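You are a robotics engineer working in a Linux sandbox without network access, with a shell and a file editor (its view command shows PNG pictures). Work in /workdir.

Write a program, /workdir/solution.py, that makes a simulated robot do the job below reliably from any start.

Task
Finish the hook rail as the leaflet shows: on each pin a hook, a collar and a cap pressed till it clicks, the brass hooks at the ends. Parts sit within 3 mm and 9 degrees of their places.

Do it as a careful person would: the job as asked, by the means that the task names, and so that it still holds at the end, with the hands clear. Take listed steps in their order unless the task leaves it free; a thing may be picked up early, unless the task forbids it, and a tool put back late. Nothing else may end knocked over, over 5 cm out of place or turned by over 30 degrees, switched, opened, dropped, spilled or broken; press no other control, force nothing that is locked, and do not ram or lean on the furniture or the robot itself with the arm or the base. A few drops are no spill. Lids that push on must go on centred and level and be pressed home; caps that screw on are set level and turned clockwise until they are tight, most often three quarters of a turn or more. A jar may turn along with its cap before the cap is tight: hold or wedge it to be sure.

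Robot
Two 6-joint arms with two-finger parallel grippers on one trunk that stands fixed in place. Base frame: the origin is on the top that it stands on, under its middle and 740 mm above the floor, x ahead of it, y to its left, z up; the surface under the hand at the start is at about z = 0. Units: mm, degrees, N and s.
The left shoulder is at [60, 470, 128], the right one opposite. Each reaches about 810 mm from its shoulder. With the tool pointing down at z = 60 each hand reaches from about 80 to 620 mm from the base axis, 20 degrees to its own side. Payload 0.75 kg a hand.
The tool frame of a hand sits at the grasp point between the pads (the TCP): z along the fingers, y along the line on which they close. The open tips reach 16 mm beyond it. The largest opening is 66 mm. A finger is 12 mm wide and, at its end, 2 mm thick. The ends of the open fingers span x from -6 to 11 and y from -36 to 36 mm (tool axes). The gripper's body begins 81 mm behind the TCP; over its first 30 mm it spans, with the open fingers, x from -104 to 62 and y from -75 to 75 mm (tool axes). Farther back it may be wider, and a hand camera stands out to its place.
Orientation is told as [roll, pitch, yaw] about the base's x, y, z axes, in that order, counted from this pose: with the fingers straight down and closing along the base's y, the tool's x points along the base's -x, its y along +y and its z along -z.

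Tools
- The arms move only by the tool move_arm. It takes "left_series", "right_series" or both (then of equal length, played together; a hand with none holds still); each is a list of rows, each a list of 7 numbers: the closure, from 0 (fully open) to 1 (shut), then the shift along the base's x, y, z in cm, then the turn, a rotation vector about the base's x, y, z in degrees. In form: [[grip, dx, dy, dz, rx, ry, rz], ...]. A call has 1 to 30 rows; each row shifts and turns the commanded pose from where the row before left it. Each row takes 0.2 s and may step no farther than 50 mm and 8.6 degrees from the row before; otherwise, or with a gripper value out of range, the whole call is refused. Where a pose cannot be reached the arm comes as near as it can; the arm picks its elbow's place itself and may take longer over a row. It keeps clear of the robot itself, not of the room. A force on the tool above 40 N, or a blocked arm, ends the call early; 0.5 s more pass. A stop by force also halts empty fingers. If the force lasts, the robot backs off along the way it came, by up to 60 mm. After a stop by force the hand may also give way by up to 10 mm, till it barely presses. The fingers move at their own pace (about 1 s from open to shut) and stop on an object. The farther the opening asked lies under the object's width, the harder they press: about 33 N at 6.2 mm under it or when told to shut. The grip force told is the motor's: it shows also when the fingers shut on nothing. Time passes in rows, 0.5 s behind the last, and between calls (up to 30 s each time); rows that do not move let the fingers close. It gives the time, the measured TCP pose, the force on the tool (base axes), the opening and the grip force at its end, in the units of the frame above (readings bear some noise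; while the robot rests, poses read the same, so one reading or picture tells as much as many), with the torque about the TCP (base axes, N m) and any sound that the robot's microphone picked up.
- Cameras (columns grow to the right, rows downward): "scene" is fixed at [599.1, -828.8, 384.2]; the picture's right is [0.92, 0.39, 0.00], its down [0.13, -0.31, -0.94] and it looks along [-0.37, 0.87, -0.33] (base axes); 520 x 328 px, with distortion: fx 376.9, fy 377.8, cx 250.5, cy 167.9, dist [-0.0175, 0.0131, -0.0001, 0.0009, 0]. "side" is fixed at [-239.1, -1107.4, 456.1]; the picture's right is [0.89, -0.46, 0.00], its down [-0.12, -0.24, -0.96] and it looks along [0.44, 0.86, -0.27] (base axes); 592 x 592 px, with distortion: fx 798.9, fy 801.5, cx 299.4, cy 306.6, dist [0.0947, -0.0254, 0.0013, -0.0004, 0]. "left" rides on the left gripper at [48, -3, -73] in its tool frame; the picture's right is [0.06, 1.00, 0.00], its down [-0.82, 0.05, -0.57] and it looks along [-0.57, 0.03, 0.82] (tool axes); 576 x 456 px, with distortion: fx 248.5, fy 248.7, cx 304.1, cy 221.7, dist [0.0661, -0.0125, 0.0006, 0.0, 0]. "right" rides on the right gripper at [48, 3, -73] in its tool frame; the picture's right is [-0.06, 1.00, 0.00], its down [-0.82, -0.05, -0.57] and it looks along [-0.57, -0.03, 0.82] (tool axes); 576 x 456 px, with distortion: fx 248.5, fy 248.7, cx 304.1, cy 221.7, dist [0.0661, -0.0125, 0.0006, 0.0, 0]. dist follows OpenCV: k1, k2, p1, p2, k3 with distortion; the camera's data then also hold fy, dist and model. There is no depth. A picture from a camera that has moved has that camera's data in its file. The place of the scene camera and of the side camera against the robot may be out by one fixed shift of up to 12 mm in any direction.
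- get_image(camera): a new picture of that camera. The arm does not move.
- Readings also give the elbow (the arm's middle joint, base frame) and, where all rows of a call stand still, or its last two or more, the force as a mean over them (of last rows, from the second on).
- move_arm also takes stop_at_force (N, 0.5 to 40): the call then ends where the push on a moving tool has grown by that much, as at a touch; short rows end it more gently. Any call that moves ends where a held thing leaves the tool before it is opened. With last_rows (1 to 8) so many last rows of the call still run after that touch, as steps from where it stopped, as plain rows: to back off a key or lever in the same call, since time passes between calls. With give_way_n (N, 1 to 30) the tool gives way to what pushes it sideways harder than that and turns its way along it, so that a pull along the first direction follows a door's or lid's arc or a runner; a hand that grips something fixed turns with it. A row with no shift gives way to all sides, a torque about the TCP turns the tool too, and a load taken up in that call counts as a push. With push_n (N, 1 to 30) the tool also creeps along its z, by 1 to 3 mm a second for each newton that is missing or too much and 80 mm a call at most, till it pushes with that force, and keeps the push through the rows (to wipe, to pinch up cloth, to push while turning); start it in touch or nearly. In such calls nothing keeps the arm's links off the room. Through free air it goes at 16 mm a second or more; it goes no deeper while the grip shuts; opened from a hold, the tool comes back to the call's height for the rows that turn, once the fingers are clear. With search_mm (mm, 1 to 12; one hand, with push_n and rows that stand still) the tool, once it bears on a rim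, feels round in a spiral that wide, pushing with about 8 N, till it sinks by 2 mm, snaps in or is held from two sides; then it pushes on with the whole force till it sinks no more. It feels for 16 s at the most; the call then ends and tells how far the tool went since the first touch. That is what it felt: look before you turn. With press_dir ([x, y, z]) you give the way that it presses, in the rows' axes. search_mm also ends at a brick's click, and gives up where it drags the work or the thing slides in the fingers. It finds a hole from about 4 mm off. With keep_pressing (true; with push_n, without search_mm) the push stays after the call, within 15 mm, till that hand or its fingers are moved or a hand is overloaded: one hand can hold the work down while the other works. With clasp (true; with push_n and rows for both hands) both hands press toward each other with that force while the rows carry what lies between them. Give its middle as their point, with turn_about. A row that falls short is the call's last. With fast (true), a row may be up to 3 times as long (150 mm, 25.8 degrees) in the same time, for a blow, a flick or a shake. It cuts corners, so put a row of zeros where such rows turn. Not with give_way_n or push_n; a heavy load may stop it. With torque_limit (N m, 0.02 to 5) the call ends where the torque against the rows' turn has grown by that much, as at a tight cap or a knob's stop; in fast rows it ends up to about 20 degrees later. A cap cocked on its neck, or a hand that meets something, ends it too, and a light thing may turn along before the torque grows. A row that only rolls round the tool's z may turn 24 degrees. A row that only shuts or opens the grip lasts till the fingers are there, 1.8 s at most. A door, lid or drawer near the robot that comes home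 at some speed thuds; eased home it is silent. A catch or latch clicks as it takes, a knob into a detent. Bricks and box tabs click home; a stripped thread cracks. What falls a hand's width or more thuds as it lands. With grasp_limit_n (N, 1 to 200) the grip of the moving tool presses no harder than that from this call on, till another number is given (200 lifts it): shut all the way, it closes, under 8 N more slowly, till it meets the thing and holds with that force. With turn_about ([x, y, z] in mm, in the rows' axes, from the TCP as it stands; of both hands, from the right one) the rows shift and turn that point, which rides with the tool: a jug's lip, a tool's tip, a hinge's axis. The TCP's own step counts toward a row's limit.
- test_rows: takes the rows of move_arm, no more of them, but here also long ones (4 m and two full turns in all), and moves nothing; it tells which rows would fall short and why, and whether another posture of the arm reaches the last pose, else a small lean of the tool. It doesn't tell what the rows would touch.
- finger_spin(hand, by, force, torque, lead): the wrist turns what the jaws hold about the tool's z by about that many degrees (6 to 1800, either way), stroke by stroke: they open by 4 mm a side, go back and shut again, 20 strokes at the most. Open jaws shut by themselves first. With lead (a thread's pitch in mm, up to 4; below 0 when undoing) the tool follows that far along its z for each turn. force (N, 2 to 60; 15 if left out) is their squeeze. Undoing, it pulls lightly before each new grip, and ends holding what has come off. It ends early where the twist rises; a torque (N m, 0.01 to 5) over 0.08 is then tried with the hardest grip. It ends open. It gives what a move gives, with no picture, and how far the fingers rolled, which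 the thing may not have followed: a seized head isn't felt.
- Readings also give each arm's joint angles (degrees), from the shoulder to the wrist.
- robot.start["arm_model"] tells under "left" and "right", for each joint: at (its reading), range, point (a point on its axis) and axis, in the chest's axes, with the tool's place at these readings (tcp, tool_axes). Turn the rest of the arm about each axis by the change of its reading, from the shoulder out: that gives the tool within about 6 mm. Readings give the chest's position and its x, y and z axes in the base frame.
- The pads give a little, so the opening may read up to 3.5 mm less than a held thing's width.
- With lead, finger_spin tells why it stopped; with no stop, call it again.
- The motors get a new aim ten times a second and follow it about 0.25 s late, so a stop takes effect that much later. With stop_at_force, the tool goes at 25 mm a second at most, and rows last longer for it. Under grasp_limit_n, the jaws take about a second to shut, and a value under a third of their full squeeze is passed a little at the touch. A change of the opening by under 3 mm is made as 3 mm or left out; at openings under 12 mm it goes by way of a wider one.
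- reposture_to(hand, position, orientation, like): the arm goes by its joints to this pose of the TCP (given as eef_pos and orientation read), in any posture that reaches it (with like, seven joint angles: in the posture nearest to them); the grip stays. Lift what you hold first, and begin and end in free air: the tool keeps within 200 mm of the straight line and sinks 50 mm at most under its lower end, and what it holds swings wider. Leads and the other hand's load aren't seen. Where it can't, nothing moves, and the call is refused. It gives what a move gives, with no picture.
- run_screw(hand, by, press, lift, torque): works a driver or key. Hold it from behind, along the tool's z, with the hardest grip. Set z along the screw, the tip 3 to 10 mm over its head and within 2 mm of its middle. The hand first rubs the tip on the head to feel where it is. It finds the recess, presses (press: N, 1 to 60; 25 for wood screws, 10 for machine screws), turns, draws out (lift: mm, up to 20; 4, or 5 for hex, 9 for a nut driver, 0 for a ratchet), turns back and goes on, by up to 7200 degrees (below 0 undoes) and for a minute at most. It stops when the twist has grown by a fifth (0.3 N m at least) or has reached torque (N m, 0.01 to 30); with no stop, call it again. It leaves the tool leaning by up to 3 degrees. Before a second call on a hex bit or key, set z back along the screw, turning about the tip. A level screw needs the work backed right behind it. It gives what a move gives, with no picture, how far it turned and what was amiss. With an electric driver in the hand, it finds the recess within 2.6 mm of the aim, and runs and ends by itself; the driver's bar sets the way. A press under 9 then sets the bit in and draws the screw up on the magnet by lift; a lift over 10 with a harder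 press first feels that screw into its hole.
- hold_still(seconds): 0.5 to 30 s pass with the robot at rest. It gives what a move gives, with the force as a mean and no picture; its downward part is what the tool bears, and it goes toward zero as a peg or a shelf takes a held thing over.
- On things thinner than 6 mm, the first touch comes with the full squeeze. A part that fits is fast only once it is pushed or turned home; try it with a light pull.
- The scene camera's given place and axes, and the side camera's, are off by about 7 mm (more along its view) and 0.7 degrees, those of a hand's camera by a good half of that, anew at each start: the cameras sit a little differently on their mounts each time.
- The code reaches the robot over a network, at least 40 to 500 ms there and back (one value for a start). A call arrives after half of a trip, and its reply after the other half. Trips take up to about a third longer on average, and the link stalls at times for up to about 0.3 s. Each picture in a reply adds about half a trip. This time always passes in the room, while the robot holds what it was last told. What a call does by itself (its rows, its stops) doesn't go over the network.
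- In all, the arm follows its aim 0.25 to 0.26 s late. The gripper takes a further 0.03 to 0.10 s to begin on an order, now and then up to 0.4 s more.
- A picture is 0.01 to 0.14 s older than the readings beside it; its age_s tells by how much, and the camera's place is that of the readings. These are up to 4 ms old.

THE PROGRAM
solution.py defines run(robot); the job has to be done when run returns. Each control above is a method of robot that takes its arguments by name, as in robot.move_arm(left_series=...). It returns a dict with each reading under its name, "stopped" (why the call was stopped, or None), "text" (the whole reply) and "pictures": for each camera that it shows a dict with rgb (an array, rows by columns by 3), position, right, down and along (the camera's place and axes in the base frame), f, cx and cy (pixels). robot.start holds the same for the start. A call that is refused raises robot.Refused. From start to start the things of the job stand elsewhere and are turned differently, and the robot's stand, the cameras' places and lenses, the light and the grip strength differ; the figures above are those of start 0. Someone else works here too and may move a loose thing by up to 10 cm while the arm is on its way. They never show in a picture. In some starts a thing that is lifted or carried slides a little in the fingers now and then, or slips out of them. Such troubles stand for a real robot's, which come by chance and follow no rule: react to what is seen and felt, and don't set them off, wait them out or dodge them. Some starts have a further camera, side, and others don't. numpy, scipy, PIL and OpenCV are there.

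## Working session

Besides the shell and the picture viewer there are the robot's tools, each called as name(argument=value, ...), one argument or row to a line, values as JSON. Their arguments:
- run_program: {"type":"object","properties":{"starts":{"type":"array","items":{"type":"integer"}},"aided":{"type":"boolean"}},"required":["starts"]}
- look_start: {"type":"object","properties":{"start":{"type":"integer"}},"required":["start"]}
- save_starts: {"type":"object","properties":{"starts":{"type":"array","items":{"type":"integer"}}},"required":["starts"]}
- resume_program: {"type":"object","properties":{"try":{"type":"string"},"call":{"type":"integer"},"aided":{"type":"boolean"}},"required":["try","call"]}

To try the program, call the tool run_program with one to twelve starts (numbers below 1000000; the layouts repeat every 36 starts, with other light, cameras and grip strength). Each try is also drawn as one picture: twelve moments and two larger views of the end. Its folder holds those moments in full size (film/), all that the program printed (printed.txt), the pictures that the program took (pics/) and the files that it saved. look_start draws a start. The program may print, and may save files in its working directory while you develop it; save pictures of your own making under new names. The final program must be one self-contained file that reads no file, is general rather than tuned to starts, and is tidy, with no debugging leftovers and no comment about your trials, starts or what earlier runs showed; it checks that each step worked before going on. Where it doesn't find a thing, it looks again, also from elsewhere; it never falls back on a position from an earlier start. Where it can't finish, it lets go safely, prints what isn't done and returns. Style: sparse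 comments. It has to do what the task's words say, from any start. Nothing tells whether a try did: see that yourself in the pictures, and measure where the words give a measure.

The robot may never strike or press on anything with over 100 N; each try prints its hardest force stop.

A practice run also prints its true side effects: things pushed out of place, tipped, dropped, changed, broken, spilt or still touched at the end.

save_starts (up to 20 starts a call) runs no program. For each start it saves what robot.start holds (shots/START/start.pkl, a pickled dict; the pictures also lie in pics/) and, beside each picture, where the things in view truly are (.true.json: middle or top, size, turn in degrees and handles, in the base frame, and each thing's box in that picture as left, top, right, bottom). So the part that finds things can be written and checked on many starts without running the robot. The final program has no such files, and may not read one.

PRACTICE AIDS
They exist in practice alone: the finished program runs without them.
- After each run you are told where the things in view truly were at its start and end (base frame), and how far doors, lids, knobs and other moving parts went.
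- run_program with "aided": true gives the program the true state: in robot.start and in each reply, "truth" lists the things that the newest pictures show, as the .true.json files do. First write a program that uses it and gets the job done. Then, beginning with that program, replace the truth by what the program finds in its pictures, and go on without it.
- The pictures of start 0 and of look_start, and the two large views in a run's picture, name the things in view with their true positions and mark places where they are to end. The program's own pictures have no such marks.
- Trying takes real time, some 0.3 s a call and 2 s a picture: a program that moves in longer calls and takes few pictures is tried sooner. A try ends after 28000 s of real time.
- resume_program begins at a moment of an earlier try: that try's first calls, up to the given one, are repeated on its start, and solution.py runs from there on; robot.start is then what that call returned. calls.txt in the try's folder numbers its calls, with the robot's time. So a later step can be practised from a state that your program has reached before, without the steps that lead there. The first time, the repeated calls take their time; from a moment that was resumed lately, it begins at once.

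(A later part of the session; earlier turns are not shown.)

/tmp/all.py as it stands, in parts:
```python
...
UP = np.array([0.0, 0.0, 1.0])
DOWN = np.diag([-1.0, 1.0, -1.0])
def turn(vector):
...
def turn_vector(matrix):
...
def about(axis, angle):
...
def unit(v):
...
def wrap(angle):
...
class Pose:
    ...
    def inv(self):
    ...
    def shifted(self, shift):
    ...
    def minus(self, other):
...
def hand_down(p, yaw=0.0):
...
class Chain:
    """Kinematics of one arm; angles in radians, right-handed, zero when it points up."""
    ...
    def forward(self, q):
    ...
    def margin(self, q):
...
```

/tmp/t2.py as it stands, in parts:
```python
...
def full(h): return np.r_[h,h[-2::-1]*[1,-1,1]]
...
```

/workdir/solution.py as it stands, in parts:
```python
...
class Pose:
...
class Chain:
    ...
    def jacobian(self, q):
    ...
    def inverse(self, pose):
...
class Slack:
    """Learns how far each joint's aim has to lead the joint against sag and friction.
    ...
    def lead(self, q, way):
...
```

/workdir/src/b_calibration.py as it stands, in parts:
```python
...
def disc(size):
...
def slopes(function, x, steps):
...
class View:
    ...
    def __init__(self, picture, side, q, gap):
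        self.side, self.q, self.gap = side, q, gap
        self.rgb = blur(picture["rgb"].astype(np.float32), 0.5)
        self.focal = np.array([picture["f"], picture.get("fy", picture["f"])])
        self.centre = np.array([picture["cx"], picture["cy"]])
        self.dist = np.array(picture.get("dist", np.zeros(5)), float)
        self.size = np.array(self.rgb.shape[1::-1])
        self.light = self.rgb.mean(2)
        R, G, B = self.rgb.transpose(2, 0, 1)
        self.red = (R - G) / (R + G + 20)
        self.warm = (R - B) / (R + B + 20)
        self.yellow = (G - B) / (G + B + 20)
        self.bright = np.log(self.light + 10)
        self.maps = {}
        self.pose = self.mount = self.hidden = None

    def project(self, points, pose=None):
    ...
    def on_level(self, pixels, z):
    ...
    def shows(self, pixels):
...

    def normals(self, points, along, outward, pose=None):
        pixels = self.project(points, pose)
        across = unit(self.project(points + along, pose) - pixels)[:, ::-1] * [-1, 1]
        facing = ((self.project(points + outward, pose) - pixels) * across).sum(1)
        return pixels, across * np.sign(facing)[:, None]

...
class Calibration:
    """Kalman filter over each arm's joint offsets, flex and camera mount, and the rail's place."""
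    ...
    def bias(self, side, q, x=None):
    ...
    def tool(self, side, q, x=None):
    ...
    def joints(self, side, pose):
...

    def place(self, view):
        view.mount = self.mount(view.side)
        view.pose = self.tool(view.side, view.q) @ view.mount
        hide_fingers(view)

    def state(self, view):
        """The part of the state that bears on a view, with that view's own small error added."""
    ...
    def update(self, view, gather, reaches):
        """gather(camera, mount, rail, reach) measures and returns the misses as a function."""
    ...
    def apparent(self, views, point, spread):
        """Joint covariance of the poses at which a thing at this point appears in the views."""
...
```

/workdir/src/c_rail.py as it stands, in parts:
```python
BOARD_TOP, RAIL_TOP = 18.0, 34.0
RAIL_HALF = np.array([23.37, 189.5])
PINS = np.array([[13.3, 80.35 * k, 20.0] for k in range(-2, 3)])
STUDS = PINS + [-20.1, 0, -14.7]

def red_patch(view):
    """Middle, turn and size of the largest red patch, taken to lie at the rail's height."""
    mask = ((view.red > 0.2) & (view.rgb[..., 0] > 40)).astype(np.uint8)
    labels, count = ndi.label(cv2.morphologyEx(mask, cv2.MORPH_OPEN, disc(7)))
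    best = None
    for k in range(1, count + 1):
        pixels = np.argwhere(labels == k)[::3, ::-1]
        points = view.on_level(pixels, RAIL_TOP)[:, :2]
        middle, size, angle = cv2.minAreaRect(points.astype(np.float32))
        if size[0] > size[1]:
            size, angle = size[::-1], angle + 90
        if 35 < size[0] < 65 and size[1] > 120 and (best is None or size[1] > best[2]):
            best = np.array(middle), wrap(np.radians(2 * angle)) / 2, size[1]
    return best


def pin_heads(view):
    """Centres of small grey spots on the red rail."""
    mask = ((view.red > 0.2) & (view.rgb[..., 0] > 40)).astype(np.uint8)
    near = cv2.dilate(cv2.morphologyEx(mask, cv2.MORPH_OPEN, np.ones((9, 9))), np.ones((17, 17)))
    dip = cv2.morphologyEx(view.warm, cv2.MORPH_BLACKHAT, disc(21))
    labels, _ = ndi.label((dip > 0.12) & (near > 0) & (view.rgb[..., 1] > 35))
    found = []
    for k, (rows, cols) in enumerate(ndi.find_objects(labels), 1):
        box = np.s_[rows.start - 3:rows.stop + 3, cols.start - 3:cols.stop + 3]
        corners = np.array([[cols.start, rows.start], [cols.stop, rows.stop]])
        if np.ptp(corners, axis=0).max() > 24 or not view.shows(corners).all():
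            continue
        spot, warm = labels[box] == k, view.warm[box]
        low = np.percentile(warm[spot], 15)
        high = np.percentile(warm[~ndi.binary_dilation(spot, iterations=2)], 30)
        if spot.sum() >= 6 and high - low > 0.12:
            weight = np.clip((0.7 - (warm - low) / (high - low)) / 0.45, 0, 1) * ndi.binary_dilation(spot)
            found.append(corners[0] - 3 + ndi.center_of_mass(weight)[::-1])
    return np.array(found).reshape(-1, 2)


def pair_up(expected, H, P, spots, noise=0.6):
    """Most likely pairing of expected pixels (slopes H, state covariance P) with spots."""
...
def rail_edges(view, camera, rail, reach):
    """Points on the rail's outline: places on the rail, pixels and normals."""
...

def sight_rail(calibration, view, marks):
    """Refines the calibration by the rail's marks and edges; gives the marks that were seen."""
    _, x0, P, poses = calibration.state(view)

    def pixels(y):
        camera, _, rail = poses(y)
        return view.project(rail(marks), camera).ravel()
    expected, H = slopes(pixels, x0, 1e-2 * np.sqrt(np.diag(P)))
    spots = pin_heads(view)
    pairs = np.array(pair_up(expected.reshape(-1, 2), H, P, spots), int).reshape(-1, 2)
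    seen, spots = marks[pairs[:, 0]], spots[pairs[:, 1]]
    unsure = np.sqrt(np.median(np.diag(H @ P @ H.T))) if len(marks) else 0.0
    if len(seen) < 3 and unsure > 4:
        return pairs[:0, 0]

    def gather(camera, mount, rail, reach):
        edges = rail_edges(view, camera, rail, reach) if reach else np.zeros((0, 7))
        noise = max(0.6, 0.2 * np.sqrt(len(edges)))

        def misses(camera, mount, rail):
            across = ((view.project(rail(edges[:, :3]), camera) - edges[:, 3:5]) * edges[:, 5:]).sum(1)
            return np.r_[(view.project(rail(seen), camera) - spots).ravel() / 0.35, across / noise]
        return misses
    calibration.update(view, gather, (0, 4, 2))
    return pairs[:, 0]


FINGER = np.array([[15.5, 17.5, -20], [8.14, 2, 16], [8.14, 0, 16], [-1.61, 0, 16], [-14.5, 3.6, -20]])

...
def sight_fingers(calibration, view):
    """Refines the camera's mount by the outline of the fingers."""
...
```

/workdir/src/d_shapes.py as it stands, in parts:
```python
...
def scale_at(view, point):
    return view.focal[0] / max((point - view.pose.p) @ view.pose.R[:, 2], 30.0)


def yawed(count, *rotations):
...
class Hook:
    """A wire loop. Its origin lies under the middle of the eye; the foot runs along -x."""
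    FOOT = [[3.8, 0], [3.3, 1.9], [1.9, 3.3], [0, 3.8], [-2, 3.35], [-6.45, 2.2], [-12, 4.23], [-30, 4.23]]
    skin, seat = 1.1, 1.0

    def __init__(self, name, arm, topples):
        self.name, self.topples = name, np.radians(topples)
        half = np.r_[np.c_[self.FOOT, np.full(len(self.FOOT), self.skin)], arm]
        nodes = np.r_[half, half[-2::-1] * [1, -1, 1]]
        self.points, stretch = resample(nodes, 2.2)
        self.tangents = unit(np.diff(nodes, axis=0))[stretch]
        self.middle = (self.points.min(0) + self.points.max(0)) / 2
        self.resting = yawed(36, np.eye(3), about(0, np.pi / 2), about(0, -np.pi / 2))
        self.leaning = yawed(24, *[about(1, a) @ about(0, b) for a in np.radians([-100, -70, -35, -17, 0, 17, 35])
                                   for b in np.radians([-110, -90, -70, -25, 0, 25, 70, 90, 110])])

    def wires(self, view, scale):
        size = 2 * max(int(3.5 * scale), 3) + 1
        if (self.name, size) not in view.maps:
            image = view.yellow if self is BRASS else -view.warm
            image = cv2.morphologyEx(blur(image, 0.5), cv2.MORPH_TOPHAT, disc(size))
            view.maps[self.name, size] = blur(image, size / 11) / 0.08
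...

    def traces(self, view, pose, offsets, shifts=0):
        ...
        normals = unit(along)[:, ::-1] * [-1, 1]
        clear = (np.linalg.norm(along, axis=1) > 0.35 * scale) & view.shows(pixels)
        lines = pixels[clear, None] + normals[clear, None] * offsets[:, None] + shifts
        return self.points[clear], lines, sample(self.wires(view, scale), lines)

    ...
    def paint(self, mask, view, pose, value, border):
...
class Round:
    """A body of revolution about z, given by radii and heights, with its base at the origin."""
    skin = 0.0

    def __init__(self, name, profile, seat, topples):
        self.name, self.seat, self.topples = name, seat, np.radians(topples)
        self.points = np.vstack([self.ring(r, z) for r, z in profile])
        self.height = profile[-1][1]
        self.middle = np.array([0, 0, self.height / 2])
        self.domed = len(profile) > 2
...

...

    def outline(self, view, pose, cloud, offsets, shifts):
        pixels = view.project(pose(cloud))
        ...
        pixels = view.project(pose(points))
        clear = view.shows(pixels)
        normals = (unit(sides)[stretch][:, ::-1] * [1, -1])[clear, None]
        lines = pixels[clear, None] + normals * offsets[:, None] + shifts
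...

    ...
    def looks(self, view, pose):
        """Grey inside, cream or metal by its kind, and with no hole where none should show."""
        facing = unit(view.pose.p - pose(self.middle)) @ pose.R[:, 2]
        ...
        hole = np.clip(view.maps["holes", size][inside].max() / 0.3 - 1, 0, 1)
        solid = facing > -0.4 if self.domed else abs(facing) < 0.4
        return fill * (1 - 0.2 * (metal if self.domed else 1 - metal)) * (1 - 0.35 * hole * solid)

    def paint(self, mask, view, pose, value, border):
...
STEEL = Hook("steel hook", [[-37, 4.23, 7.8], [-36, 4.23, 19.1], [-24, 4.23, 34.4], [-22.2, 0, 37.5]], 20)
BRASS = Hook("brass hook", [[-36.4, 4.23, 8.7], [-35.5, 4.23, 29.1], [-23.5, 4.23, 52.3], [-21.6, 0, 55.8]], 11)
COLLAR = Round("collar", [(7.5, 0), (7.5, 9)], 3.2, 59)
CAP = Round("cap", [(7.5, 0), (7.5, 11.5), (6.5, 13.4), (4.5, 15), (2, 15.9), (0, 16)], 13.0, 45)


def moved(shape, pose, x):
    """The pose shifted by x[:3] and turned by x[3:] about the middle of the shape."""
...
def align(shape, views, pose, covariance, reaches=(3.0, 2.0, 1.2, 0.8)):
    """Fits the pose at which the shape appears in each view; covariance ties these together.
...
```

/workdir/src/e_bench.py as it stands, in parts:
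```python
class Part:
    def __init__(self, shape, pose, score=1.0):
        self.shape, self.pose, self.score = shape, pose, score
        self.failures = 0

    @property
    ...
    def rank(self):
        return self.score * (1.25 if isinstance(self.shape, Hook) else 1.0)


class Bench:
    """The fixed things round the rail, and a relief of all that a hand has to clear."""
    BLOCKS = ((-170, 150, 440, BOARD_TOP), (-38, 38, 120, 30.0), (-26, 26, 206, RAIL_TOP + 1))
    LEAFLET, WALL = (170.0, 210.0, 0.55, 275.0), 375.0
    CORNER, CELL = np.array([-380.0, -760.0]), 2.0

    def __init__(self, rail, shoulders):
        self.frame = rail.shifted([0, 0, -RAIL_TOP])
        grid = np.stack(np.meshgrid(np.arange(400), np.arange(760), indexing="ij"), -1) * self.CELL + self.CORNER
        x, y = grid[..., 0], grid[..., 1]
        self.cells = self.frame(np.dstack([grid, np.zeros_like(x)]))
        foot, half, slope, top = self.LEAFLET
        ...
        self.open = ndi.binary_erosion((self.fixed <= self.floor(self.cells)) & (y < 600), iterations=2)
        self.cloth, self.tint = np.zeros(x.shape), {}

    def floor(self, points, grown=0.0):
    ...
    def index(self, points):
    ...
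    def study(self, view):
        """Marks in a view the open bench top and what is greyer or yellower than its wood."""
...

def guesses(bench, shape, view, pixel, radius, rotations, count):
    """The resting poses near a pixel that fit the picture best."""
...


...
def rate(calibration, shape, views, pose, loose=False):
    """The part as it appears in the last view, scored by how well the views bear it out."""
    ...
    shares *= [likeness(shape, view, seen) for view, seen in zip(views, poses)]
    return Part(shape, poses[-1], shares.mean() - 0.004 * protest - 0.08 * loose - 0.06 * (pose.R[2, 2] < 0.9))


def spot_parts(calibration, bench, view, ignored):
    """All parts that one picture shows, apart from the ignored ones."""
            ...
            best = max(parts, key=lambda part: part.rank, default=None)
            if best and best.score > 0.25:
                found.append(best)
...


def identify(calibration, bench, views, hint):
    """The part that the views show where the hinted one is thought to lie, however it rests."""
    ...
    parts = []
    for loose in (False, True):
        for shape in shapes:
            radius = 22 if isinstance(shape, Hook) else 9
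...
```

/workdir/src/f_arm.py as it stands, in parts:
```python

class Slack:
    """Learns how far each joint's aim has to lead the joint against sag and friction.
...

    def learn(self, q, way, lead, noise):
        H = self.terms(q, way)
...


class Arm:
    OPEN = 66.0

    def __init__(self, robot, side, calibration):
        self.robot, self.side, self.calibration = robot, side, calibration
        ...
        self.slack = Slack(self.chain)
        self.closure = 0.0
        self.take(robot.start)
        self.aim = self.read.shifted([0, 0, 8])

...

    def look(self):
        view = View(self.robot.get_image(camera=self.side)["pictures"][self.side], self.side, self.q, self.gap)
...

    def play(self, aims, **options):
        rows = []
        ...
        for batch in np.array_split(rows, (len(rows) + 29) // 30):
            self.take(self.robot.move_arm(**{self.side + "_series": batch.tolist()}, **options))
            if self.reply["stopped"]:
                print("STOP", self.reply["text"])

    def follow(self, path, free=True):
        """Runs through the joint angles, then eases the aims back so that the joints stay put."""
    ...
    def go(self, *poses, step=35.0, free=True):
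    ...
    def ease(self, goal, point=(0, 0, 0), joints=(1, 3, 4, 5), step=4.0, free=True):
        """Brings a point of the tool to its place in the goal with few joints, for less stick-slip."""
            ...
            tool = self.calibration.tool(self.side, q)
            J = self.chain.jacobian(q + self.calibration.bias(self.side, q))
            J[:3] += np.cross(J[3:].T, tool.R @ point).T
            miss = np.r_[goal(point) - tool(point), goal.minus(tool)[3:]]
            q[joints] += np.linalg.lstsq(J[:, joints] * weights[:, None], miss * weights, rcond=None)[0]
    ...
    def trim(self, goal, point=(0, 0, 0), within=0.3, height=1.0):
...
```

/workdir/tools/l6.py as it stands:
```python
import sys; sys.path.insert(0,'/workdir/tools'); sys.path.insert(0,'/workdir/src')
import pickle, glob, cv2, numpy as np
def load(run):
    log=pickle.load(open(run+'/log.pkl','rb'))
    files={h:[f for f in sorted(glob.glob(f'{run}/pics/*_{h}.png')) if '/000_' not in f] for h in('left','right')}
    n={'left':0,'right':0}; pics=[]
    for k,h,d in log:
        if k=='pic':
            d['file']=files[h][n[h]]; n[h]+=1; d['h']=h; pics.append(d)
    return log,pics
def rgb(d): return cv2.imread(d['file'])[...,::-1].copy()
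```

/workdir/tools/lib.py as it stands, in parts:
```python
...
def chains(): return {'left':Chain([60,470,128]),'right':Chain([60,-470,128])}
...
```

View /tmp/m.png

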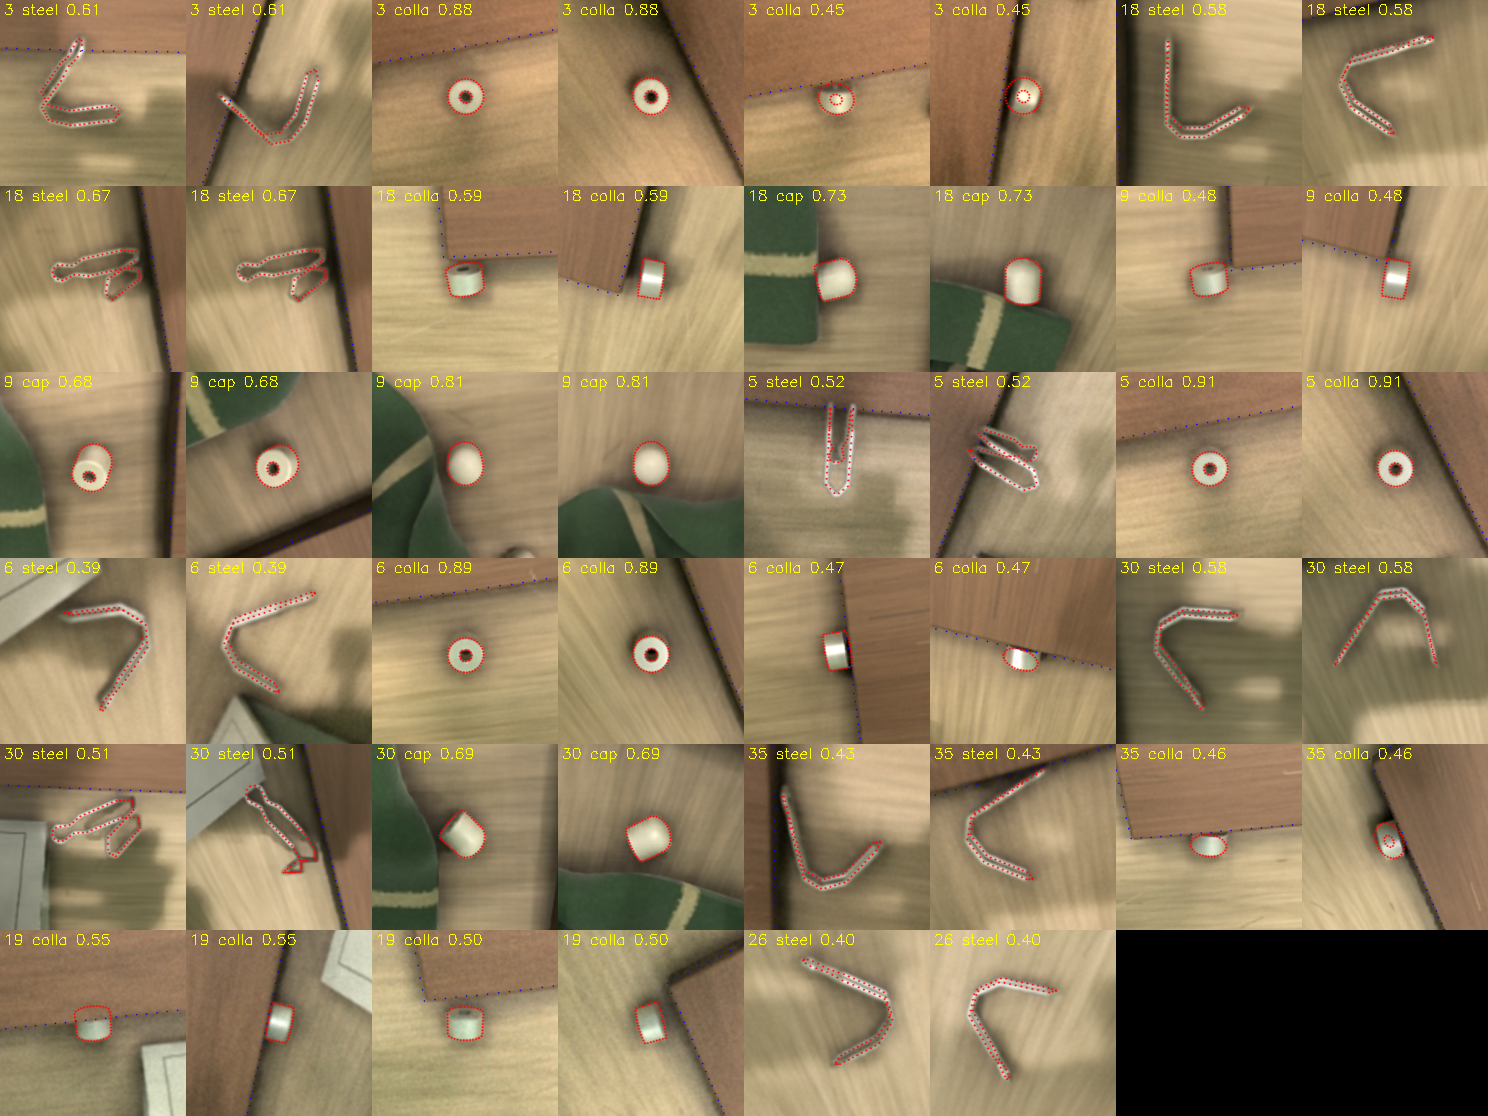

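```bash
cd /workdir; python - <<'EOF'
import sys; sys.path.insert(0,'tools')
from lib import *
log,pics=load('/workdir/runs/007_start1')
for k,h,d in log:
    if 'heard' in d['r']['text']: print(list(d['r'].keys())); print(d['r']['text'][-900:]); print({k:v for k,v in d['r'].items() if 'hear' in k}); break
EOF
grep -h -i "heard" runs/007*/printed.txt runs/008*/printed.txt runs/010*/printed.txt | sort | uniq -c | head; grep -h "^push\|^seat" runs/007_start1/printed.txt runs/007_start0/printed.txt | tail -12 | cut -c1-200; grep -n -i "stiff\|kp" tools/*.py | head
```

```text
['stopped', 'text', 'time_s', 'left_eef_pos', 'left_orientation', 'left_contact_force', 'left_mean force', 'left_wrist_torque', 'left_finger_gap', 'left_grip_force', 'left_joint angles', 'left_elbow', 'right_eef_pos', 'right_orientation', 'right_contact_force', 'right_mean force', 'right_wrist_torque', 'right_finger_gap', 'right_grip_force', 'right_joint angles', 'right_elbow', "right joints allow a turn about the tool's z of", 'chest position', 'chest axes', 'heard', 'truth']
time_s: 221.4
left_eef_pos: [263.9, 407.5, 227.9]
left_orientation: [0.4, -0.3, -2.2]
left_contact_force: [0.1, -0.2, 0.3]
left_mean force: [0.14, 0.0, -0.13]
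left_wrist_torque: [-0.01, 0.01, 0.0]
left_finger_gap: 29.9
left_grip_force: 0.1
left_joint angles: [17.5, -27.8, 0.0, 116.5, -0.5, 91.2, 15.2]
left_elbow: [-23.0, 496.1, 421.0]
right_eef_pos: [376.6, -105.0, 67.6]
right_orientation: [-0.1, -0.5, 178.2]
right_contact_force: [2.0, 2.9, 10.3]
right_mean force: [3.13, 3.44, 10.51]
right_wrist_torque: [-0.24, 0.18, -0.02]
right_finger_gap: 13.8
right_grip_force: 32.5
right_joint angles: [48.9, 29.4, 0.0, 78.8, 0.4, 72.1, -129.5]
right_elbow: [191.0, -320.1, 360.0]
right joints allow a turn about the tool's z of: [300.0, -40.0]
chest position: [0.2, 0.2, 127.9]
chest axes: [[1.0, 0.0, 0.0001], [0.0, 1.0, 0.0], [-0.0001, 0.0, 1.0]]
heard: snap
{'heard': 'snap'}
      2 heard: snap
seat t 175.6 p [ 376.73 -100.06   53.49] err [0.4  1.12 0.95] rot [-0.04 -0.08 -0.1 ] F [5.3, 5.0, 6.9] gap 13.5 33.6 []
seat t 218.7 p [ 376.62 -100.54   66.77] err [0.34 0.93 2.13] rot [ 0.49 -0.51 -0.03] F [3.2, 2.9, 2.8] gap 13.8 32.7 []
push t 221.4 p [377.11 -99.94  65.61] err [0.92 1.66 0.99] rot [ 0.88 -0.82 -0.03] F [2.0, 2.9, 10.3] gap 13.8 32.5 []
push t 224.1 p [377.1  -99.84  65.44] err [0.98 1.82 0.83] rot [ 1.08 -1.03 -0.02] F [-1.5, -2.6, 17.9] gap 13.8 33.0 []
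push t 226.8 p [378.96 -99.75  60.85] err [ 3.08  2.15 -3.71] rot [ 1.86 -1.74 -0.2 ] F [-6.0, -7.7, 24.3] gap 13.1 33.0 []
seat t 46.6 p [336.66 167.39  53.68] err [-1.01 -0.9   1.31] rot [-0.15 -0.06  0.16] F [2.9, -3.3, 6.2] gap 9.9 33.8 []
seat t 108.5 p [336.45  89.27  53.55] err [ 0.81 -1.23  2.72] rot [-0.61 -0.33  0.11] F [-1.6, 2.4, 0.5] gap 10.2 33.1 []
seat t 163.1 p [ 372.21 -150.63   53.05] err [0.81 0.77 1.01] rot [ 0.19 -0.14 -0.04] F [0.9, 0.1, 4.6] gap 12.9 32.8 []
seat t 196.6 p [ 372.53 -150.63   66.59] err [0.73 0.65 2.28] rot [ 0.26 -0.37  0.05] F [1.8, 1.8, 3.7] gap 13.5 32.5 []
push t 198.9 p [ 372.53 -150.81   65.18] err [0.79 0.49 0.88] rot [ 0.34 -0.57  0.06] F [-2.6, -2.7, 9.5] gap 13.5 33.0 []
push t 201.2 p [ 372.62 -150.8    65.05] err [0.96 0.57 0.77] rot [ 0.53 -0.78  0.07] F [-5.3, -5.2, 17.3] gap 13.5 33.4 []
push t 203.6 p [ 374.77 -150.63   59.86] err [ 3.37  0.9  -4.37] rot [ 1.07 -1.62  0.03] F [-8.1, -12.3, 29.5] gap 12.9 33.4 []
```

```bash
cd /workdir; tail -32 solution.py | cut -c1-220; cat runs/010_start0/printed.txt | grep -v "^$" | tail -22 | cut -c1-220; python - <<'EOF'
import sys; sys.path.insert(0,'tools')
from lib import *
rows=[]
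for run in glob.glob('/workdir/runs/00[789]_*'):
    try: log,pics=load(run)
    except Exception: continue
    for k,h,d in log:
        if k=='move' and not d['free']:
            r=d['r']; F=np.array(r[h+'_contact_force']); T=np.array(r[h+'_wrist_torque'])
            ch=chains()[h]; J=ch.jacobian(d['q']); tau=J.T@np.r_[F/1000,T]
            s=Slack(ch); s.x=d['x']
            qa=ch.inverse(Pose(*d['aim'])); rows.append(np.r_[np.degrees(qa-s.lead(d['q'],np.zeros(6))-d['q']),tau])
rows=np.array(rows); print(len(rows))
for j in range(6):
    a=np.polyfit(rows[:,6+j],rows[:,j],1); b=np.polyfit(rows[:,j],rows[:,6+j],1); print(j,'deg/Nm',a[0].round(2),(1/b[0]).round(2),'range',rows[:,j].std().round(2),rows[:,6+j].std().round(2),np.corrcoef(rows[:,j],rows[:,6+j])[0,1].round(2))
EOF
```

```text
            q[5] = self.q[5]
        n = int(np.linalg.norm(goal(point) - self.pose(point)) / step) + 1
        self.follow([self.q + (q - self.q) * t / n for t in range(1, n + 1)], free)

    def trim(self, goal, point=(0, 0, 0), within=0.3, height=1.0):
        for _ in range(5):
            miss = goal(point) - self.pose(point)
            lean = np.degrees(np.linalg.norm(goal.minus(self.pose)[3:]))
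            if lean > 2.0 or np.hypot(*miss[:2]) > 5:
                self.go(goal, step=8)
            elif abs(miss[2]) > height:
                self.ease(goal, point)
            elif np.hypot(*miss[:2]) > within:
                self.ease(goal, point, (3, 4, 5))
            else:
                break

    def grip(self, gap):
        self.closure = 1 - gap / self.OPEN
        self.play([self.aim] * 2)


def run(robot):
    import pickle
    cal = Calibration({h: Chain(np.add(robot.start["arm_model"][h]["point"][1], [0, 0, 128])) for h in ("left", "right")})
    a, b = Arm(robot, "right", cal), Arm(robot, "left", cal); out = []
    b.go(hand_down([260, 400, 230]))
    for yaw, gap in ((15, 66), (15, 20), (105, 66), (105, 20), (195, 20)):
        a.closure = 1 - gap / 66
        a.go(hand_down([470, -420, 130], np.radians(yaw)))
        out.append(((a.read.p, a.read.R), robot.get_image(camera='scene')['pictures']['scene']))
    pickle.dump(out, open('out.pkl', 'wb'))
384
0 deg/Nm -0.03 -1.48 range 0.05 0.26 -0.14
1 deg/Nm -0.11 -0.66 range 0.24 0.92 -0.4
2 deg/Nm -0.03 -0.55 range 0.19 1.5 -0.23
3 deg/Nm -0.22 -3.62 range 0.1 0.11 -0.25
4 deg/Nm -0.09 -0.64 range 0.17 0.71 -0.38
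5 deg/Nm -0.05 -394.06 range 0.11 0.02 -0.01
```

```bash
cd /workdir; python - <<'EOF'
# ---------- view: occlusion hook
p='src/b_calibration.py'; s=open(p).read()
s=s.replace("        self.pose = self.mount = self.hidden = None\n","        self.pose = self.mount = self.hidden = self.bench = None\n")
s=s.replace('''    def normals(self, points''','''    def sees(self, points):
        visible = self.shows(self.project(points))
        if self.bench:
            rise = (BOARD_TOP - points[:, 2:]) / (self.pose.p[2] - points[:, 2:])
            visible &= (rise[:, 0] < 0.02) | (self.bench.floor(points + rise * (self.pose.p - points), -1.0) == 0)
        return visible

    def normals(self, points''')
s=s.replace('''    def place(self, view):''','''    def loosen_rail(self, shift, angle):
        self.P[-3:, -3:] += np.diag([shift, shift, angle]) ** 2

    def place(self, view):''')
open(p,'w').write(s)

# ---------- rail
p='src/c_rail.py'; s=open(p).read()
a=s.index('def red_patch'); b=s.index('def pin_heads')
s=s[:a]+'''def red_mask(view):
    return ((view.red > 0.2) & (view.rgb[..., 0] > 40)).astype(np.uint8)


def find_rail(calibration, view):
    """Places the rail roughly, by a red patch of its size."""
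    labels, count = ndi.label(cv2.morphologyEx(red_mask(view), cv2.MORPH_OPEN, disc(7)))
    for k in range(1, count + 1):
        points = view.on_level(np.argwhere(labels == k)[::3, ::-1], RAIL_TOP)[:, :2]
        middle, size, angle = cv2.minAreaRect(points.astype(np.float32))
        if size[0] > size[1]:
            size, angle = size[::-1], angle + 90
        if np.all(np.abs(size - 2 * RAIL_HALF) < (25, 50)):
            calibration.x[-3:] = *middle, wrap(np.radians(2 * angle)) / 2
            calibration.loosen_rail(30.0, 0.1)
            ends = PINS[[0, -1]] * [0, 1, 0]
            pixels = view.project(calibration.rail()(ends))

            def misses(camera, mount, rail):
                return (view.project(rail(ends), camera) - pixels).ravel() / 5
            return calibration.update(view, lambda *_: misses, (0,))
    return False


'''+s[b:]
s=s.replace('''    mask = ((view.red > 0.2) & (view.rgb[..., 0] > 40)).astype(np.uint8)
    near = cv2.dilate(cv2.morphologyEx(mask, cv2''','''    near = cv2.dilate(cv2.morphologyEx(red_mask(view), cv2''')
a=s.index('def sight_rail'); b=s.index('FINGER = ')
s=s[:a]+'''def sight_rail(calibration, view, marks, known=()):
    """Refines the calibration by the rail's edges, its bare marks and other points on it whose
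    pixels are known (rows of place and pixel); gives the number of points that were used."""
    _, x0, P, poses = calibration.state(view)
    known = np.reshape(known, (-1, 5))
    noise = np.full(len(known), 1.2)
    if len(marks):
        def pixels(y):
            camera, _, rail = poses(y)
            return view.project(rail(marks), camera).ravel()
        expected, H = slopes(pixels, x0, 1e-2 * np.sqrt(np.diag(P)))
        spots = pin_heads(view)
        pairs = np.array(pair_up(expected.reshape(-1, 2), H, P, spots), int).reshape(-1, 2)
        known = np.r_[known, np.c_[marks[pairs[:, 0]], spots[pairs[:, 1]]]]
        noise = np.r_[noise, np.full(len(pairs), 0.35)]
        if len(known) < 3 and np.median(np.diag(H @ P @ H.T)) > 6 ** 2:
            return 0

    def gather(camera, mount, rail, reach):
        edges = rail_edges(view, camera, rail, reach) if reach else np.zeros((0, 7))
        blurred = max(0.6, 0.2 * np.sqrt(len(edges)))

        def misses(camera, mount, rail):
            across = ((view.project(rail(edges[:, :3]), camera) - edges[:, 3:5]) * edges[:, 5:]).sum(1)
            off = (view.project(rail(known[:, :3]), camera) - known[:, 3:]) / noise[:, None]
            return np.r_[off.ravel(), across / blurred]
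        return misses
    calibration.update(view, gather, (0, 4, 2))
    return len(known)


'''+s[b:]
open(p,'w').write(s)

# ---------- shapes
p='src/d_shapes.py'; s=open(p).read()
s=s.replace("& view.shows(pixels)\n        lines = pixels[clear, None] + normals[clear","& view.sees(pose(self.points))\n        lines = pixels[clear, None] + normals[clear")
s=s.replace("        clear = view.shows(pixels)\n","        clear = view.sees(pose(points))\n")
s=s.replace('''    skin, seat = 1.1, 1.0
''','''    skin, seat, width, crown = 1.1, 1.0, 10.7, 1.1
    hold = Pose([-36, 0, 18.5], np.diag([1.0, -1.0, -1.0]))
''')
s=s.replace('''        self.middle = (self.points.min(0) + self.points.max(0)) / 2
''','''        self.middle = (self.points.min(0) + self.points.max(0)) / 2
        self.arm = np.array(arm) * [1, 0, 1]
''')
s=s.replace('''    def wires(self, view, scale):''','''    def pinches(self, R):
        """Ways to take it: middle, closing axis, width and the points that each pad may touch."""
        def both(points):
            return np.array([points, points], float)
        low, high = self.arm[1:3]
        along, across = unit(high - low), np.array([0, 2.0, 0])
        knee = low + 8 * along
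        ends = np.array([[[4.9, 0, 1.1]], [self.arm[0] - [1.1, 0, 0]]])
        return [([-35, 0, 9], [0, 1, 0], self.width, both([[-35, 0, 6], [-36.5, 0, 12]])),
                ([-36, 0, 19], [0, 1, 0], self.width, both([low])),
                (ends.mean((0, 1)), unit([1, 0, -0.07]), 43.0, ends),
                ([-18, 0, 1.1], UP, 2.2, both([[-18, 0, 1.1] + across, [-18, 0, 1.1] - across])),
                (knee, np.cross(along, [0, 1, 0]), 2.2, both([knee + across, knee - across]))]

    def tilts(self, ups):
        """Angles from standing and from lying, for upward directions in its own axes."""
        return np.arccos(np.clip(ups[:, 2], -1, 1)), np.arccos(np.clip(np.abs(ups[:, 1]), 0, 1))

    def wires(self, view, scale):''')
s=s.replace('''    skin = 0.0

    def __init__(self, name, profile, seat, topples):
        self.name, self.seat, self.topples = name, seat, np.radians(topples)
''','''    skin, width = 0.0, 15.0

    def __init__(self, name, profile, seat=0.0, topples=0.0, reach=0.0):
        self.name, self.seat, self.topples = name, seat, np.radians(topples)
        self.hold = Pose([-3.25, 0, reach], np.diag([1.0, -1.0, -1.0]))
        self.wall, self.crown = profile[1][1], profile[-1][1]
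''')
s=s.replace("        self.height = profile[-1][1]\n","").replace("self.height","self.crown")
s=s.replace('''    def outline(self, view''','''    def pinches(self, R):
        middle, ring = np.array([0, 0, self.wall / 2]), self.ring(1, 0)
        line = np.outer([2, self.wall / 2, self.wall - 2], UP)
        axes = ring[:18:2] if abs(R[2, 2]) > 0.95 else [unit(np.cross(R[2], UP))]
        face = self.middle + ring[::6] * (0.1 if self.domed else 2.5)
        return ([(middle, axis, self.width, np.array([line, line])) for axis in axes]
                + [(self.middle, UP, self.crown, np.array([face, face]))])

    def tilts(self, ups):
        angles = np.arccos(np.clip(ups[:, 2] if self.domed else np.abs(ups[:, 2]), -1, 1))
        return angles, np.abs(angles - np.pi / 2)

    def outline(self, view''')
s=s.replace('''        solid = facing > -0.4 if self.domed else abs(facing) < 0.4
        return fill * (1 - 0.2 * (metal if self.domed else 1 - metal)) * (1 - 0.35 * hole * solid)''','''        opening = -facing if self.domed else abs(facing)
        odd = hole if opening < 0.4 else 1 - hole if opening > 0.8 else 0.0
        return fill * (1 - 0.2 * (metal if self.domed else 1 - metal)) * (1 - 0.35 * odd)''')
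s=s.replace("and with no hole where none should show.","and with a hole just where one should show.")
s=s.replace('''COLLAR = Round("collar", [(7.5, 0), (7.5, 9)], 3.2, 59)''','''COLLAR = Round("collar", [(7.5, 0), (7.5, 9)], 3.2, 59, 18.0)''')
s=s.replace('''(0, 16)], 13.0, 45)
''','''(0, 16)], 13.0, 45, 19.0)
PIN, STUD = Round("pin", [(2.5, 0), (2.5, 21)]), Round("stud", [(2.5, 0), (2.5, 6)])
''')
open(p,'w').write(s)

# ---------- bench
p='src/e_bench.py'; s=open(p).read()
s=s.replace('''        self.failures = 0
''','''        self.failures, self.checked = 0, False
''')
s=s.replace('''else 1.0)


class Bench''','''else 1.0)

    def overlaps(self, other):
        if (self.shape is BRASS) != (other.shape is BRASS):
            return False
        small, large = (other, self) if isinstance(self.shape, Hook) else (self, other)
        if isinstance(small.shape, Hook):
            return np.linalg.norm(small.middle - large.middle) < 20
        if isinstance(large.shape, Round):
            return np.linalg.norm((small.middle - large.middle)[:2]) < 12
        return np.linalg.norm(large.points - small.middle, axis=1).min() < 7


class Bench''')
s=s.replace("        self.cloth, self.tint = np.zeros(x.shape), {}\n","        self.cloth, self.tint, self.parts = np.zeros(x.shape), {}, []\n")
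s=s.replace('''        return view

    def settle''','''        view.bench = self

    def note(self, calibration, view, ignored):
        """Brings the list of loose parts up to date with a picture."""
        self.study(view)
        self.parts = [part for part in self.parts if not gone(part, view)]
        for found in spot_parts(calibration, self, view, ignored):
            twins = [part for part in self.parts if part.overlaps(found)]
            if all(found.rank > 0.8 * part.rank for part in twins):
                self.enter(found)

    def enter(self, found):
        twins = [part for part in self.parts if part.overlaps(found)]
        found.failures = max([found.failures] + [part.failures for part in twins])
        found.checked |= any(part.checked and part.shape is found.shape for part in twins)
        self.parts = [part for part in self.parts if part not in twins] + [found]

    def settle''')
s=s.replace('''def guesses(''','''def gone(part, view):
    """Whether the picture shows bare bench where the part should be."""
    if view.sees(part.points).mean() < 0.9:
        return False
    place = np.zeros(view.light.shape, np.uint8)
    part.shape.paint(place, view, part.pose, 1, 4.0)
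    area = (view.stains[part.shape is BRASS][place > 0] > 1).sum() / scale_at(view, part.middle) ** 2
    return view.free[place > 0].mean() > 0.9 and area < 10


def guesses(''')
s=s.replace("best.score > 0.25:","best.rank > 0.2:")
s=s.replace("    for loose in (False, True):\n","    for loose in (False, True)[:len(views)]:\n")
s=s.replace("shares.mean() - 0.004 * protest - 0.08 * loose - 0.06 * (pose.R[2, 2] < 0.9))","shares.mean() - 0.004 * protest - unusual)")
s=s.replace("    return Part(shape, poses[-1]","    unusual = 0.06 * (pose.R[2, 2] < 0.9) + loose * (0.08 if isinstance(shape, Hook) else 0.15)\n    return Part(shape, poses[-1]")
open(p,'w').write(s)

# ---------- arm
p='src/f_arm.py'; s=open(p).read()
s=s.replace('''class Slack:''','''class Trouble(Exception):
    """A move or a step did not come out as it should."""


class Slack:''')
s=s.replace('''    def learn(self''','''    def lose_offset(self):
        self.x[30:], self.P[30:], self.P[:, 30:] = 0, 0, 0
        self.P[30:, 30:] = np.diag((2 * self.OFFSET) ** 2)

    def learn(self''')
s=s.replace("    OPEN = 66.0\n","    OPEN = 66.0\n    GIVE = np.radians(0.16) / 1000\n")
s=s.replace("        self.closure = 0.0\n","        self.closure, self.heard = 0.0, \"\"\n")
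s=s.replace('''    def look(self):''','''    def margin(self, pose):
        return self.chain.margin(self.joints(pose))

    def jacobian(self, q, point):
        J = self.chain.jacobian(q + self.calibration.bias(self.side, q))
        J[:3] += np.cross(J[3:].T, self.calibration.tool(self.side, q).R @ point).T
        return J

    def look(self):''')
s=s.replace('''    def play(self, aims, **options):''','''    def play(self, aims):''').replace(", **options))","))")
s=s.replace('''            if self.reply["stopped"]:
                print("STOP", self.reply["text"])
''','''            self.heard += str(self.reply.get("heard") or "")
            if self.reply["stopped"]:
                self.slack.lose_offset()
                self.aim = self.chain.forward(self.q + self.slack.lead(self.q, np.zeros(6)))
                raise Trouble(self.reply["stopped"])
''')
s=s.replace('''            J = self.chain.jacobian(q + self.calibration.bias(self.side, q))
            J[:3] += np.cross(J[3:].T, tool.R @ point).T
            miss = np.r_''','''            J = self.jacobian(q, point)
            miss = np.r_''')
s=s.replace('''    def grip(self, gap):''','''    def feel_down(self, origin, point, depth, enough, radii):
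        """Sinks a point of the tool toward a depth over the origin; while something holds it up
        above the height that is enough, it circles with the wrist. Tells whether it got there."""
        q, J = self.q.copy(), self.jacobian(self.q, point)
        q[1] += (depth - (self.pose(point) - origin)[2]) / J[2, 1]
        self.follow([(self.q + q) / 2, q], False)
        off = (self.pose(point) - origin)[:2]
        for radius in radii:
            if (self.pose(point) - origin)[2] < enough:
                break
            path = np.tile(q, (11, 1))
            angles = np.arange(11) * np.pi / 5
            path[:, 3:5] += np.linalg.solve(J[:2, 3:5], (radius * np.c_[np.cos(angles), np.sin(angles)] - off).T).T
            self.follow(list(path), False)
        return (self.pose(point) - origin)[2] < enough

    def press(self, q, point, force):
        """Leads the shoulder and the elbow from q by as much as a downward force bends them."""
        bend = -self.GIVE * force * self.jacobian(q, point)[2] * [0, 1, 1, 0, 0, 0]
        self.follow([q + 0.85 * bend, q + bend], False)

    def relax(self):
        self.follow([self.q], False)

    def grip(self, gap):''')
open(p,'w').write(s)
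EOF
cat > src/g_planner.py <<'EOF'


def lofted(sections, spacing):
    """Points on a body that is given by rectangles: z, x from, x to, y from, y to."""
    sections, points = np.array(sections, float), []
    depths = np.linspace(sections[0, 0], sections[-1, 0], int(np.ptp(sections[:, 0]) / spacing) + 2)
    for z in depths:
        x0, x1, y0, y1 = (np.interp(-z, -sections[:, 0], column) for column in sections.T[1:])
        xs, ys = (np.linspace(a, b, int((b - a) / spacing) + 2) for a, b in ((x0, x1), (y0, y1)))
        points += [(x, y, z) for x in xs for y in ys if z == depths[0] or x in (x0, x1) or y in (y0, y1)]
    return np.array(points)


TIP = lofted([(16, -1.6, 8.1, 0, 2), (-20, -14.5, 15.5, 3.6, 17.5)], 4.5)
LINK = lofted([(-20, -14.5, 15.5, 3.6, 17.5), (-45, -28, 25, 3, 25), (-81, -30, 30, 0, 42)], 16)
BODY = np.vstack([lofted([(-81, -30, 30, -75, 75), (-125, -40, 40, -75, 75), (-150, -45, 45, -45, 45),
                          (-240, -50, 50, -50, 50)], 22),
                  lofted([(-73, 40, 63, -15, 15), (-100, 30, 63, -15, 15)], 16),
                  lofted([(-95, -104, -30, -25, 25), (-125, -118, -30, -25, 25)], 18)])
ATTITUDES = np.array([about(0, roll) @ about(1, pitch) @ DOWN for roll in np.radians([0, -4, 4, -8, 8])
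                      for pitch in np.radians(np.arange(-55, 56, 2.5))])


def jaws(points, gap):
    one = points + [0, gap / 2, 0]
    return np.r_[one, one * [1, -1, 1]]


def hull(gap):
    return np.r_[jaws(LINK, gap), BODY]


def pad_margin(points):
    """How far inside the pad's outline these points of the tool frame lie."""
    x, back = points[..., 0], 16 - points[..., 2]
    return np.min([back, 22 - back, 0.94 * (x + 1.6 + 0.358 * back), 0.98 * (8.1 + 0.205 * back - x)], 0)


def reaches(arm, pose, rise=40.0):
    return min(arm.margin(pose), arm.margin(pose.shifted(rise * UP))) > 4


def leaned(arm, pose, rise=0.0):
    """The pose, leaning outward as far as it takes to reach it, or None."""
    axis = unit(np.cross(pose.p - arm.chain.shoulder, UP))
    poses = (Pose(pose.p, turn(axis * angle) @ pose.R) for angle in np.radians([0, 5, 10, 15, 22, 30]))
    return next((pose for pose in poses if reaches(arm, pose, rise)), None)


class Grasp:
    """A pinch of a part: the tool's pose, the pinched point in the tool and the part in the tool."""

    def __init__(self, part, pose, point, width, opening, cost):
        self.shape, self.pose, self.point, self.held = part.shape, pose, np.array(point), pose.inv() @ part.pose
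        self.width, self.opening, self.cost = width, opening, cost
        self.failures = 0

    @property
    def points(self):
        return self.held(self.shape.points)


class Room:
    """Plans grasps, releases and routes that clear the bench and the given parts."""

    def __init__(self, bench, parts):
        relief = bench.relief(parts)
        self.bench, self.parts = bench, parts
        self.grown = [cv2.dilate(relief, disc(size)) for size in (3, 7, 11)]

    def clearance(self, points, growth):
        return (points[..., 2] - self.grown[growth][self.bench.index(points)]).min(-1)

    def tightness(self, R, places, width, opening):
        """The cost of having the hand at each place; infinite where it would touch something."""
        places = np.reshape(places, (-1, 1, 3))
        far = self.clearance(hull(opening) @ R.T + places, 2)
        if far.max() < 4:
            return np.full(len(far), np.inf)
        tips = np.r_[jaws(TIP, opening), jaws(TIP, width)] @ R.T + places
        near = self.clearance(tips, 0)
        cost = (0.4 * np.clip(2.4 - near, 0, None) + 0.6 * (self.clearance(tips, 1) < 0)
                + 0.3 * (self.clearance(tips, 2) < 0) + 0.04 * np.clip(18 - far, 0, None))
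        return np.where((near > 0.5) & (far > 4), cost, np.inf)

    def plain_grasps(self, arm, part):
        """Grasps from straight above, as they are needed to put a part on its pin."""
        shape, found = part.shape, []
        if part.pose.R[2, 2] < 0.98:
            return found
        yaw = np.arctan2(part.pose.R[1, 0], part.pose.R[0, 0])
        for spin in np.radians(np.arange(0, 360, 15)) if isinstance(shape, Round) else [0.0]:
            level = Part(shape, Pose(part.pose.p, about(2, yaw + spin)))
            pose = level.pose @ shape.hold
            for opening, cost in ((36.0, 0.0), (shape.width + 12, 0.4)) if reaches(arm, pose) else ():
                cost += self.tightness(pose.R, pose.p, shape.width, opening)[0]
                cost += 0.1 * abs(arm.joints(pose)[5] - arm.q[5])
                found.append(Grasp(level, pose, [3.25, 0, 13], shape.width, opening, cost))
        return sorted((grasp for grasp in found if grasp.cost < np.inf), key=lambda grasp: grasp.cost)

    def grasps(self, arm, part):
        """Every way to pinch a part, with the hand leaning as far as there is room."""
        found = []
        points = np.array([(x, 0, z) for x in (-2, 0.5, 3.25, 6, 8.5) for z in (15, 13.5, 12, 10, 7)])
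        for centre, axis, width, contacts in part.shape.pinches(part.pose.R):
            axis, centre = part.pose.R @ axis, part.pose(centre)
            if abs(axis[2]) > 0.65:
                continue
            z = unit(axis[2] * axis - UP)
            for y in (axis, -axis):
                for pitch in np.radians(np.arange(-55, 56, 5)):
                    R = np.c_[np.cross(y, z), y, z] @ about(1, pitch)
                    if not reaches(arm, Pose(centre - R @ points[12], R)):
                        continue
                    margins = pad_margin((part.pose(contacts) - centre) @ R + points[:, None, None]).max(2).min(1)
                    base = np.where(margins > 1.4, 0.5 * np.clip(4 - margins, 0, None), np.inf)
                    base += 0.4 * abs(pitch) + abs(axis[2]) + 0.7 * (width < 6)
                    for opening, cost in ((width + 16, 0.0), (width + 9, 0.5)):
                        costs = base + cost + self.tightness(R, centre - points @ R.T, width, opening)
                        for k in np.argsort(costs)[:3]:
                            if costs[k] < np.inf:
                                found.append(Grasp(part, Pose(centre - R @ points[k], R), points[k],
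                                                   width, opening, costs[k]))
        return found

    def landings(self, grasp):
        """Attitudes in which to let go over a flat top, best first:
        cost, the tool's turn, its height over the top and whether the part will stand."""
        shape, ups = grasp.shape, ATTITUDES[:, 2]
        lowest = (grasp.points @ ups.T).min(0) - shape.skin
        tips = (jaws(TIP[:12], grasp.opening) @ ups.T).min(0)
        heights = np.max([-lowest, 1.2 - tips, 8 - (hull(grasp.opening) @ ups.T).min(0)], 0)
        drops = heights + lowest
        standing, lying = shape.tilts(ups @ grasp.held.R)
        stands = standing < 0.6 * shape.topples
        costs = np.where(stands, 2 * standing / shape.topples, np.where(lying < 0.45, 6 + lying, np.inf))
        costs += drops * np.where(stands, 0.1 / shape.topples, 0.1) + 0.4 * np.arccos(-ups[:, 2])
        costs[drops > 9] = np.inf
        return [(costs[k], ATTITUDES[k], heights[k], stands[k]) for k in np.argsort(costs)[:4] if costs[k] < np.inf]

    def spots(self, taker):
        """Free places on the board with their costs, best where both arms reach."""
        grid = [(x, y, BOARD_TOP) for x in (-135, -110, -85) for y in range(-400, 401, 25)]
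        places = self.bench.frame(grid)
        costs = np.abs(places[:, 1]) / 150 + np.abs(np.array(grid)[:, 0] + 110) / 150
        costs += [0 if reaches(taker, hand_down(place + 20 * UP, np.pi), 100.0) else 3 for place in places]
        for part in self.parts:
            gaps = np.linalg.norm((places[:, None] - part.points[::4])[..., :2], axis=2).min(1)
            costs += np.clip(55 - gaps, 0, None) / 8
        return [(costs[k], places[k]) for k in np.argsort(costs)[:12]]

    def release(self, arm, grasp, taker, spots):
        """Cost and pose of the best release from which the taker can go on."""
        shape, options = grasp.shape, []
        for cost, attitude, height, stands in self.landings(grasp):
            for yaw in np.radians(np.arange(0, 360, 15)):
                R = about(2, yaw) @ attitude
                for extra, place in spots:
                    pose = Pose(place - R @ grasp.held(shape.middle) * [1, 1, 0] + height * UP, R)
                    extra += 0.002 * np.linalg.norm(pose.p - arm.pose.p)
                    rest = R @ grasp.held.R
                    if not stands:
                        toward = rest[:, 2] @ unit((arm.chain.shoulder - place) * [1, 1, 0])
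                        extra += 1 - (abs(toward) if shape is COLLAR else toward)
                    elif isinstance(shape, Hook):
                        extra += 0.3 * (1 - rest[0, 0])
                    options.append((cost + extra, pose, stands))
        best = np.inf, None
        for cost, pose, stands in sorted(options, key=lambda option: option[0]):
            if cost > best[0]:
                break
            if reaches(arm, pose, 70.0):
                if stands and isinstance(shape, Hook):
                    rest = pose @ grasp.held
                    again = Pose(rest.p, about(2, np.arctan2(rest.R[1, 0], rest.R[0, 0]))) @ shape.hold
                    cost += 2 * (taker.margin(again) < 15)
                cost += self.tightness(pose.R, pose.p + 2 * UP, grasp.width, grasp.opening)[0]
                cost += 0.05 * abs(arm.joints(pose)[5] - arm.q[5])
                best = min(best, (cost, pose), key=lambda option: option[0])
        return best

    def restaging(self, arm, part, taker, scatter):
        """The best grasp for setting a part down anew, upright if that can be done, or None."""
        spots, options = self.spots(taker), []
        for grasp in self.grasps(arm, part):
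            for cost, *_ in self.landings(grasp)[:1]:
                grasp.cost += scatter()
                options.append((grasp.cost + cost, grasp))
        best = np.inf, None
        for least, grasp in sorted(options, key=lambda option: option[0])[:25]:
            if least < best[0] - 0.7:
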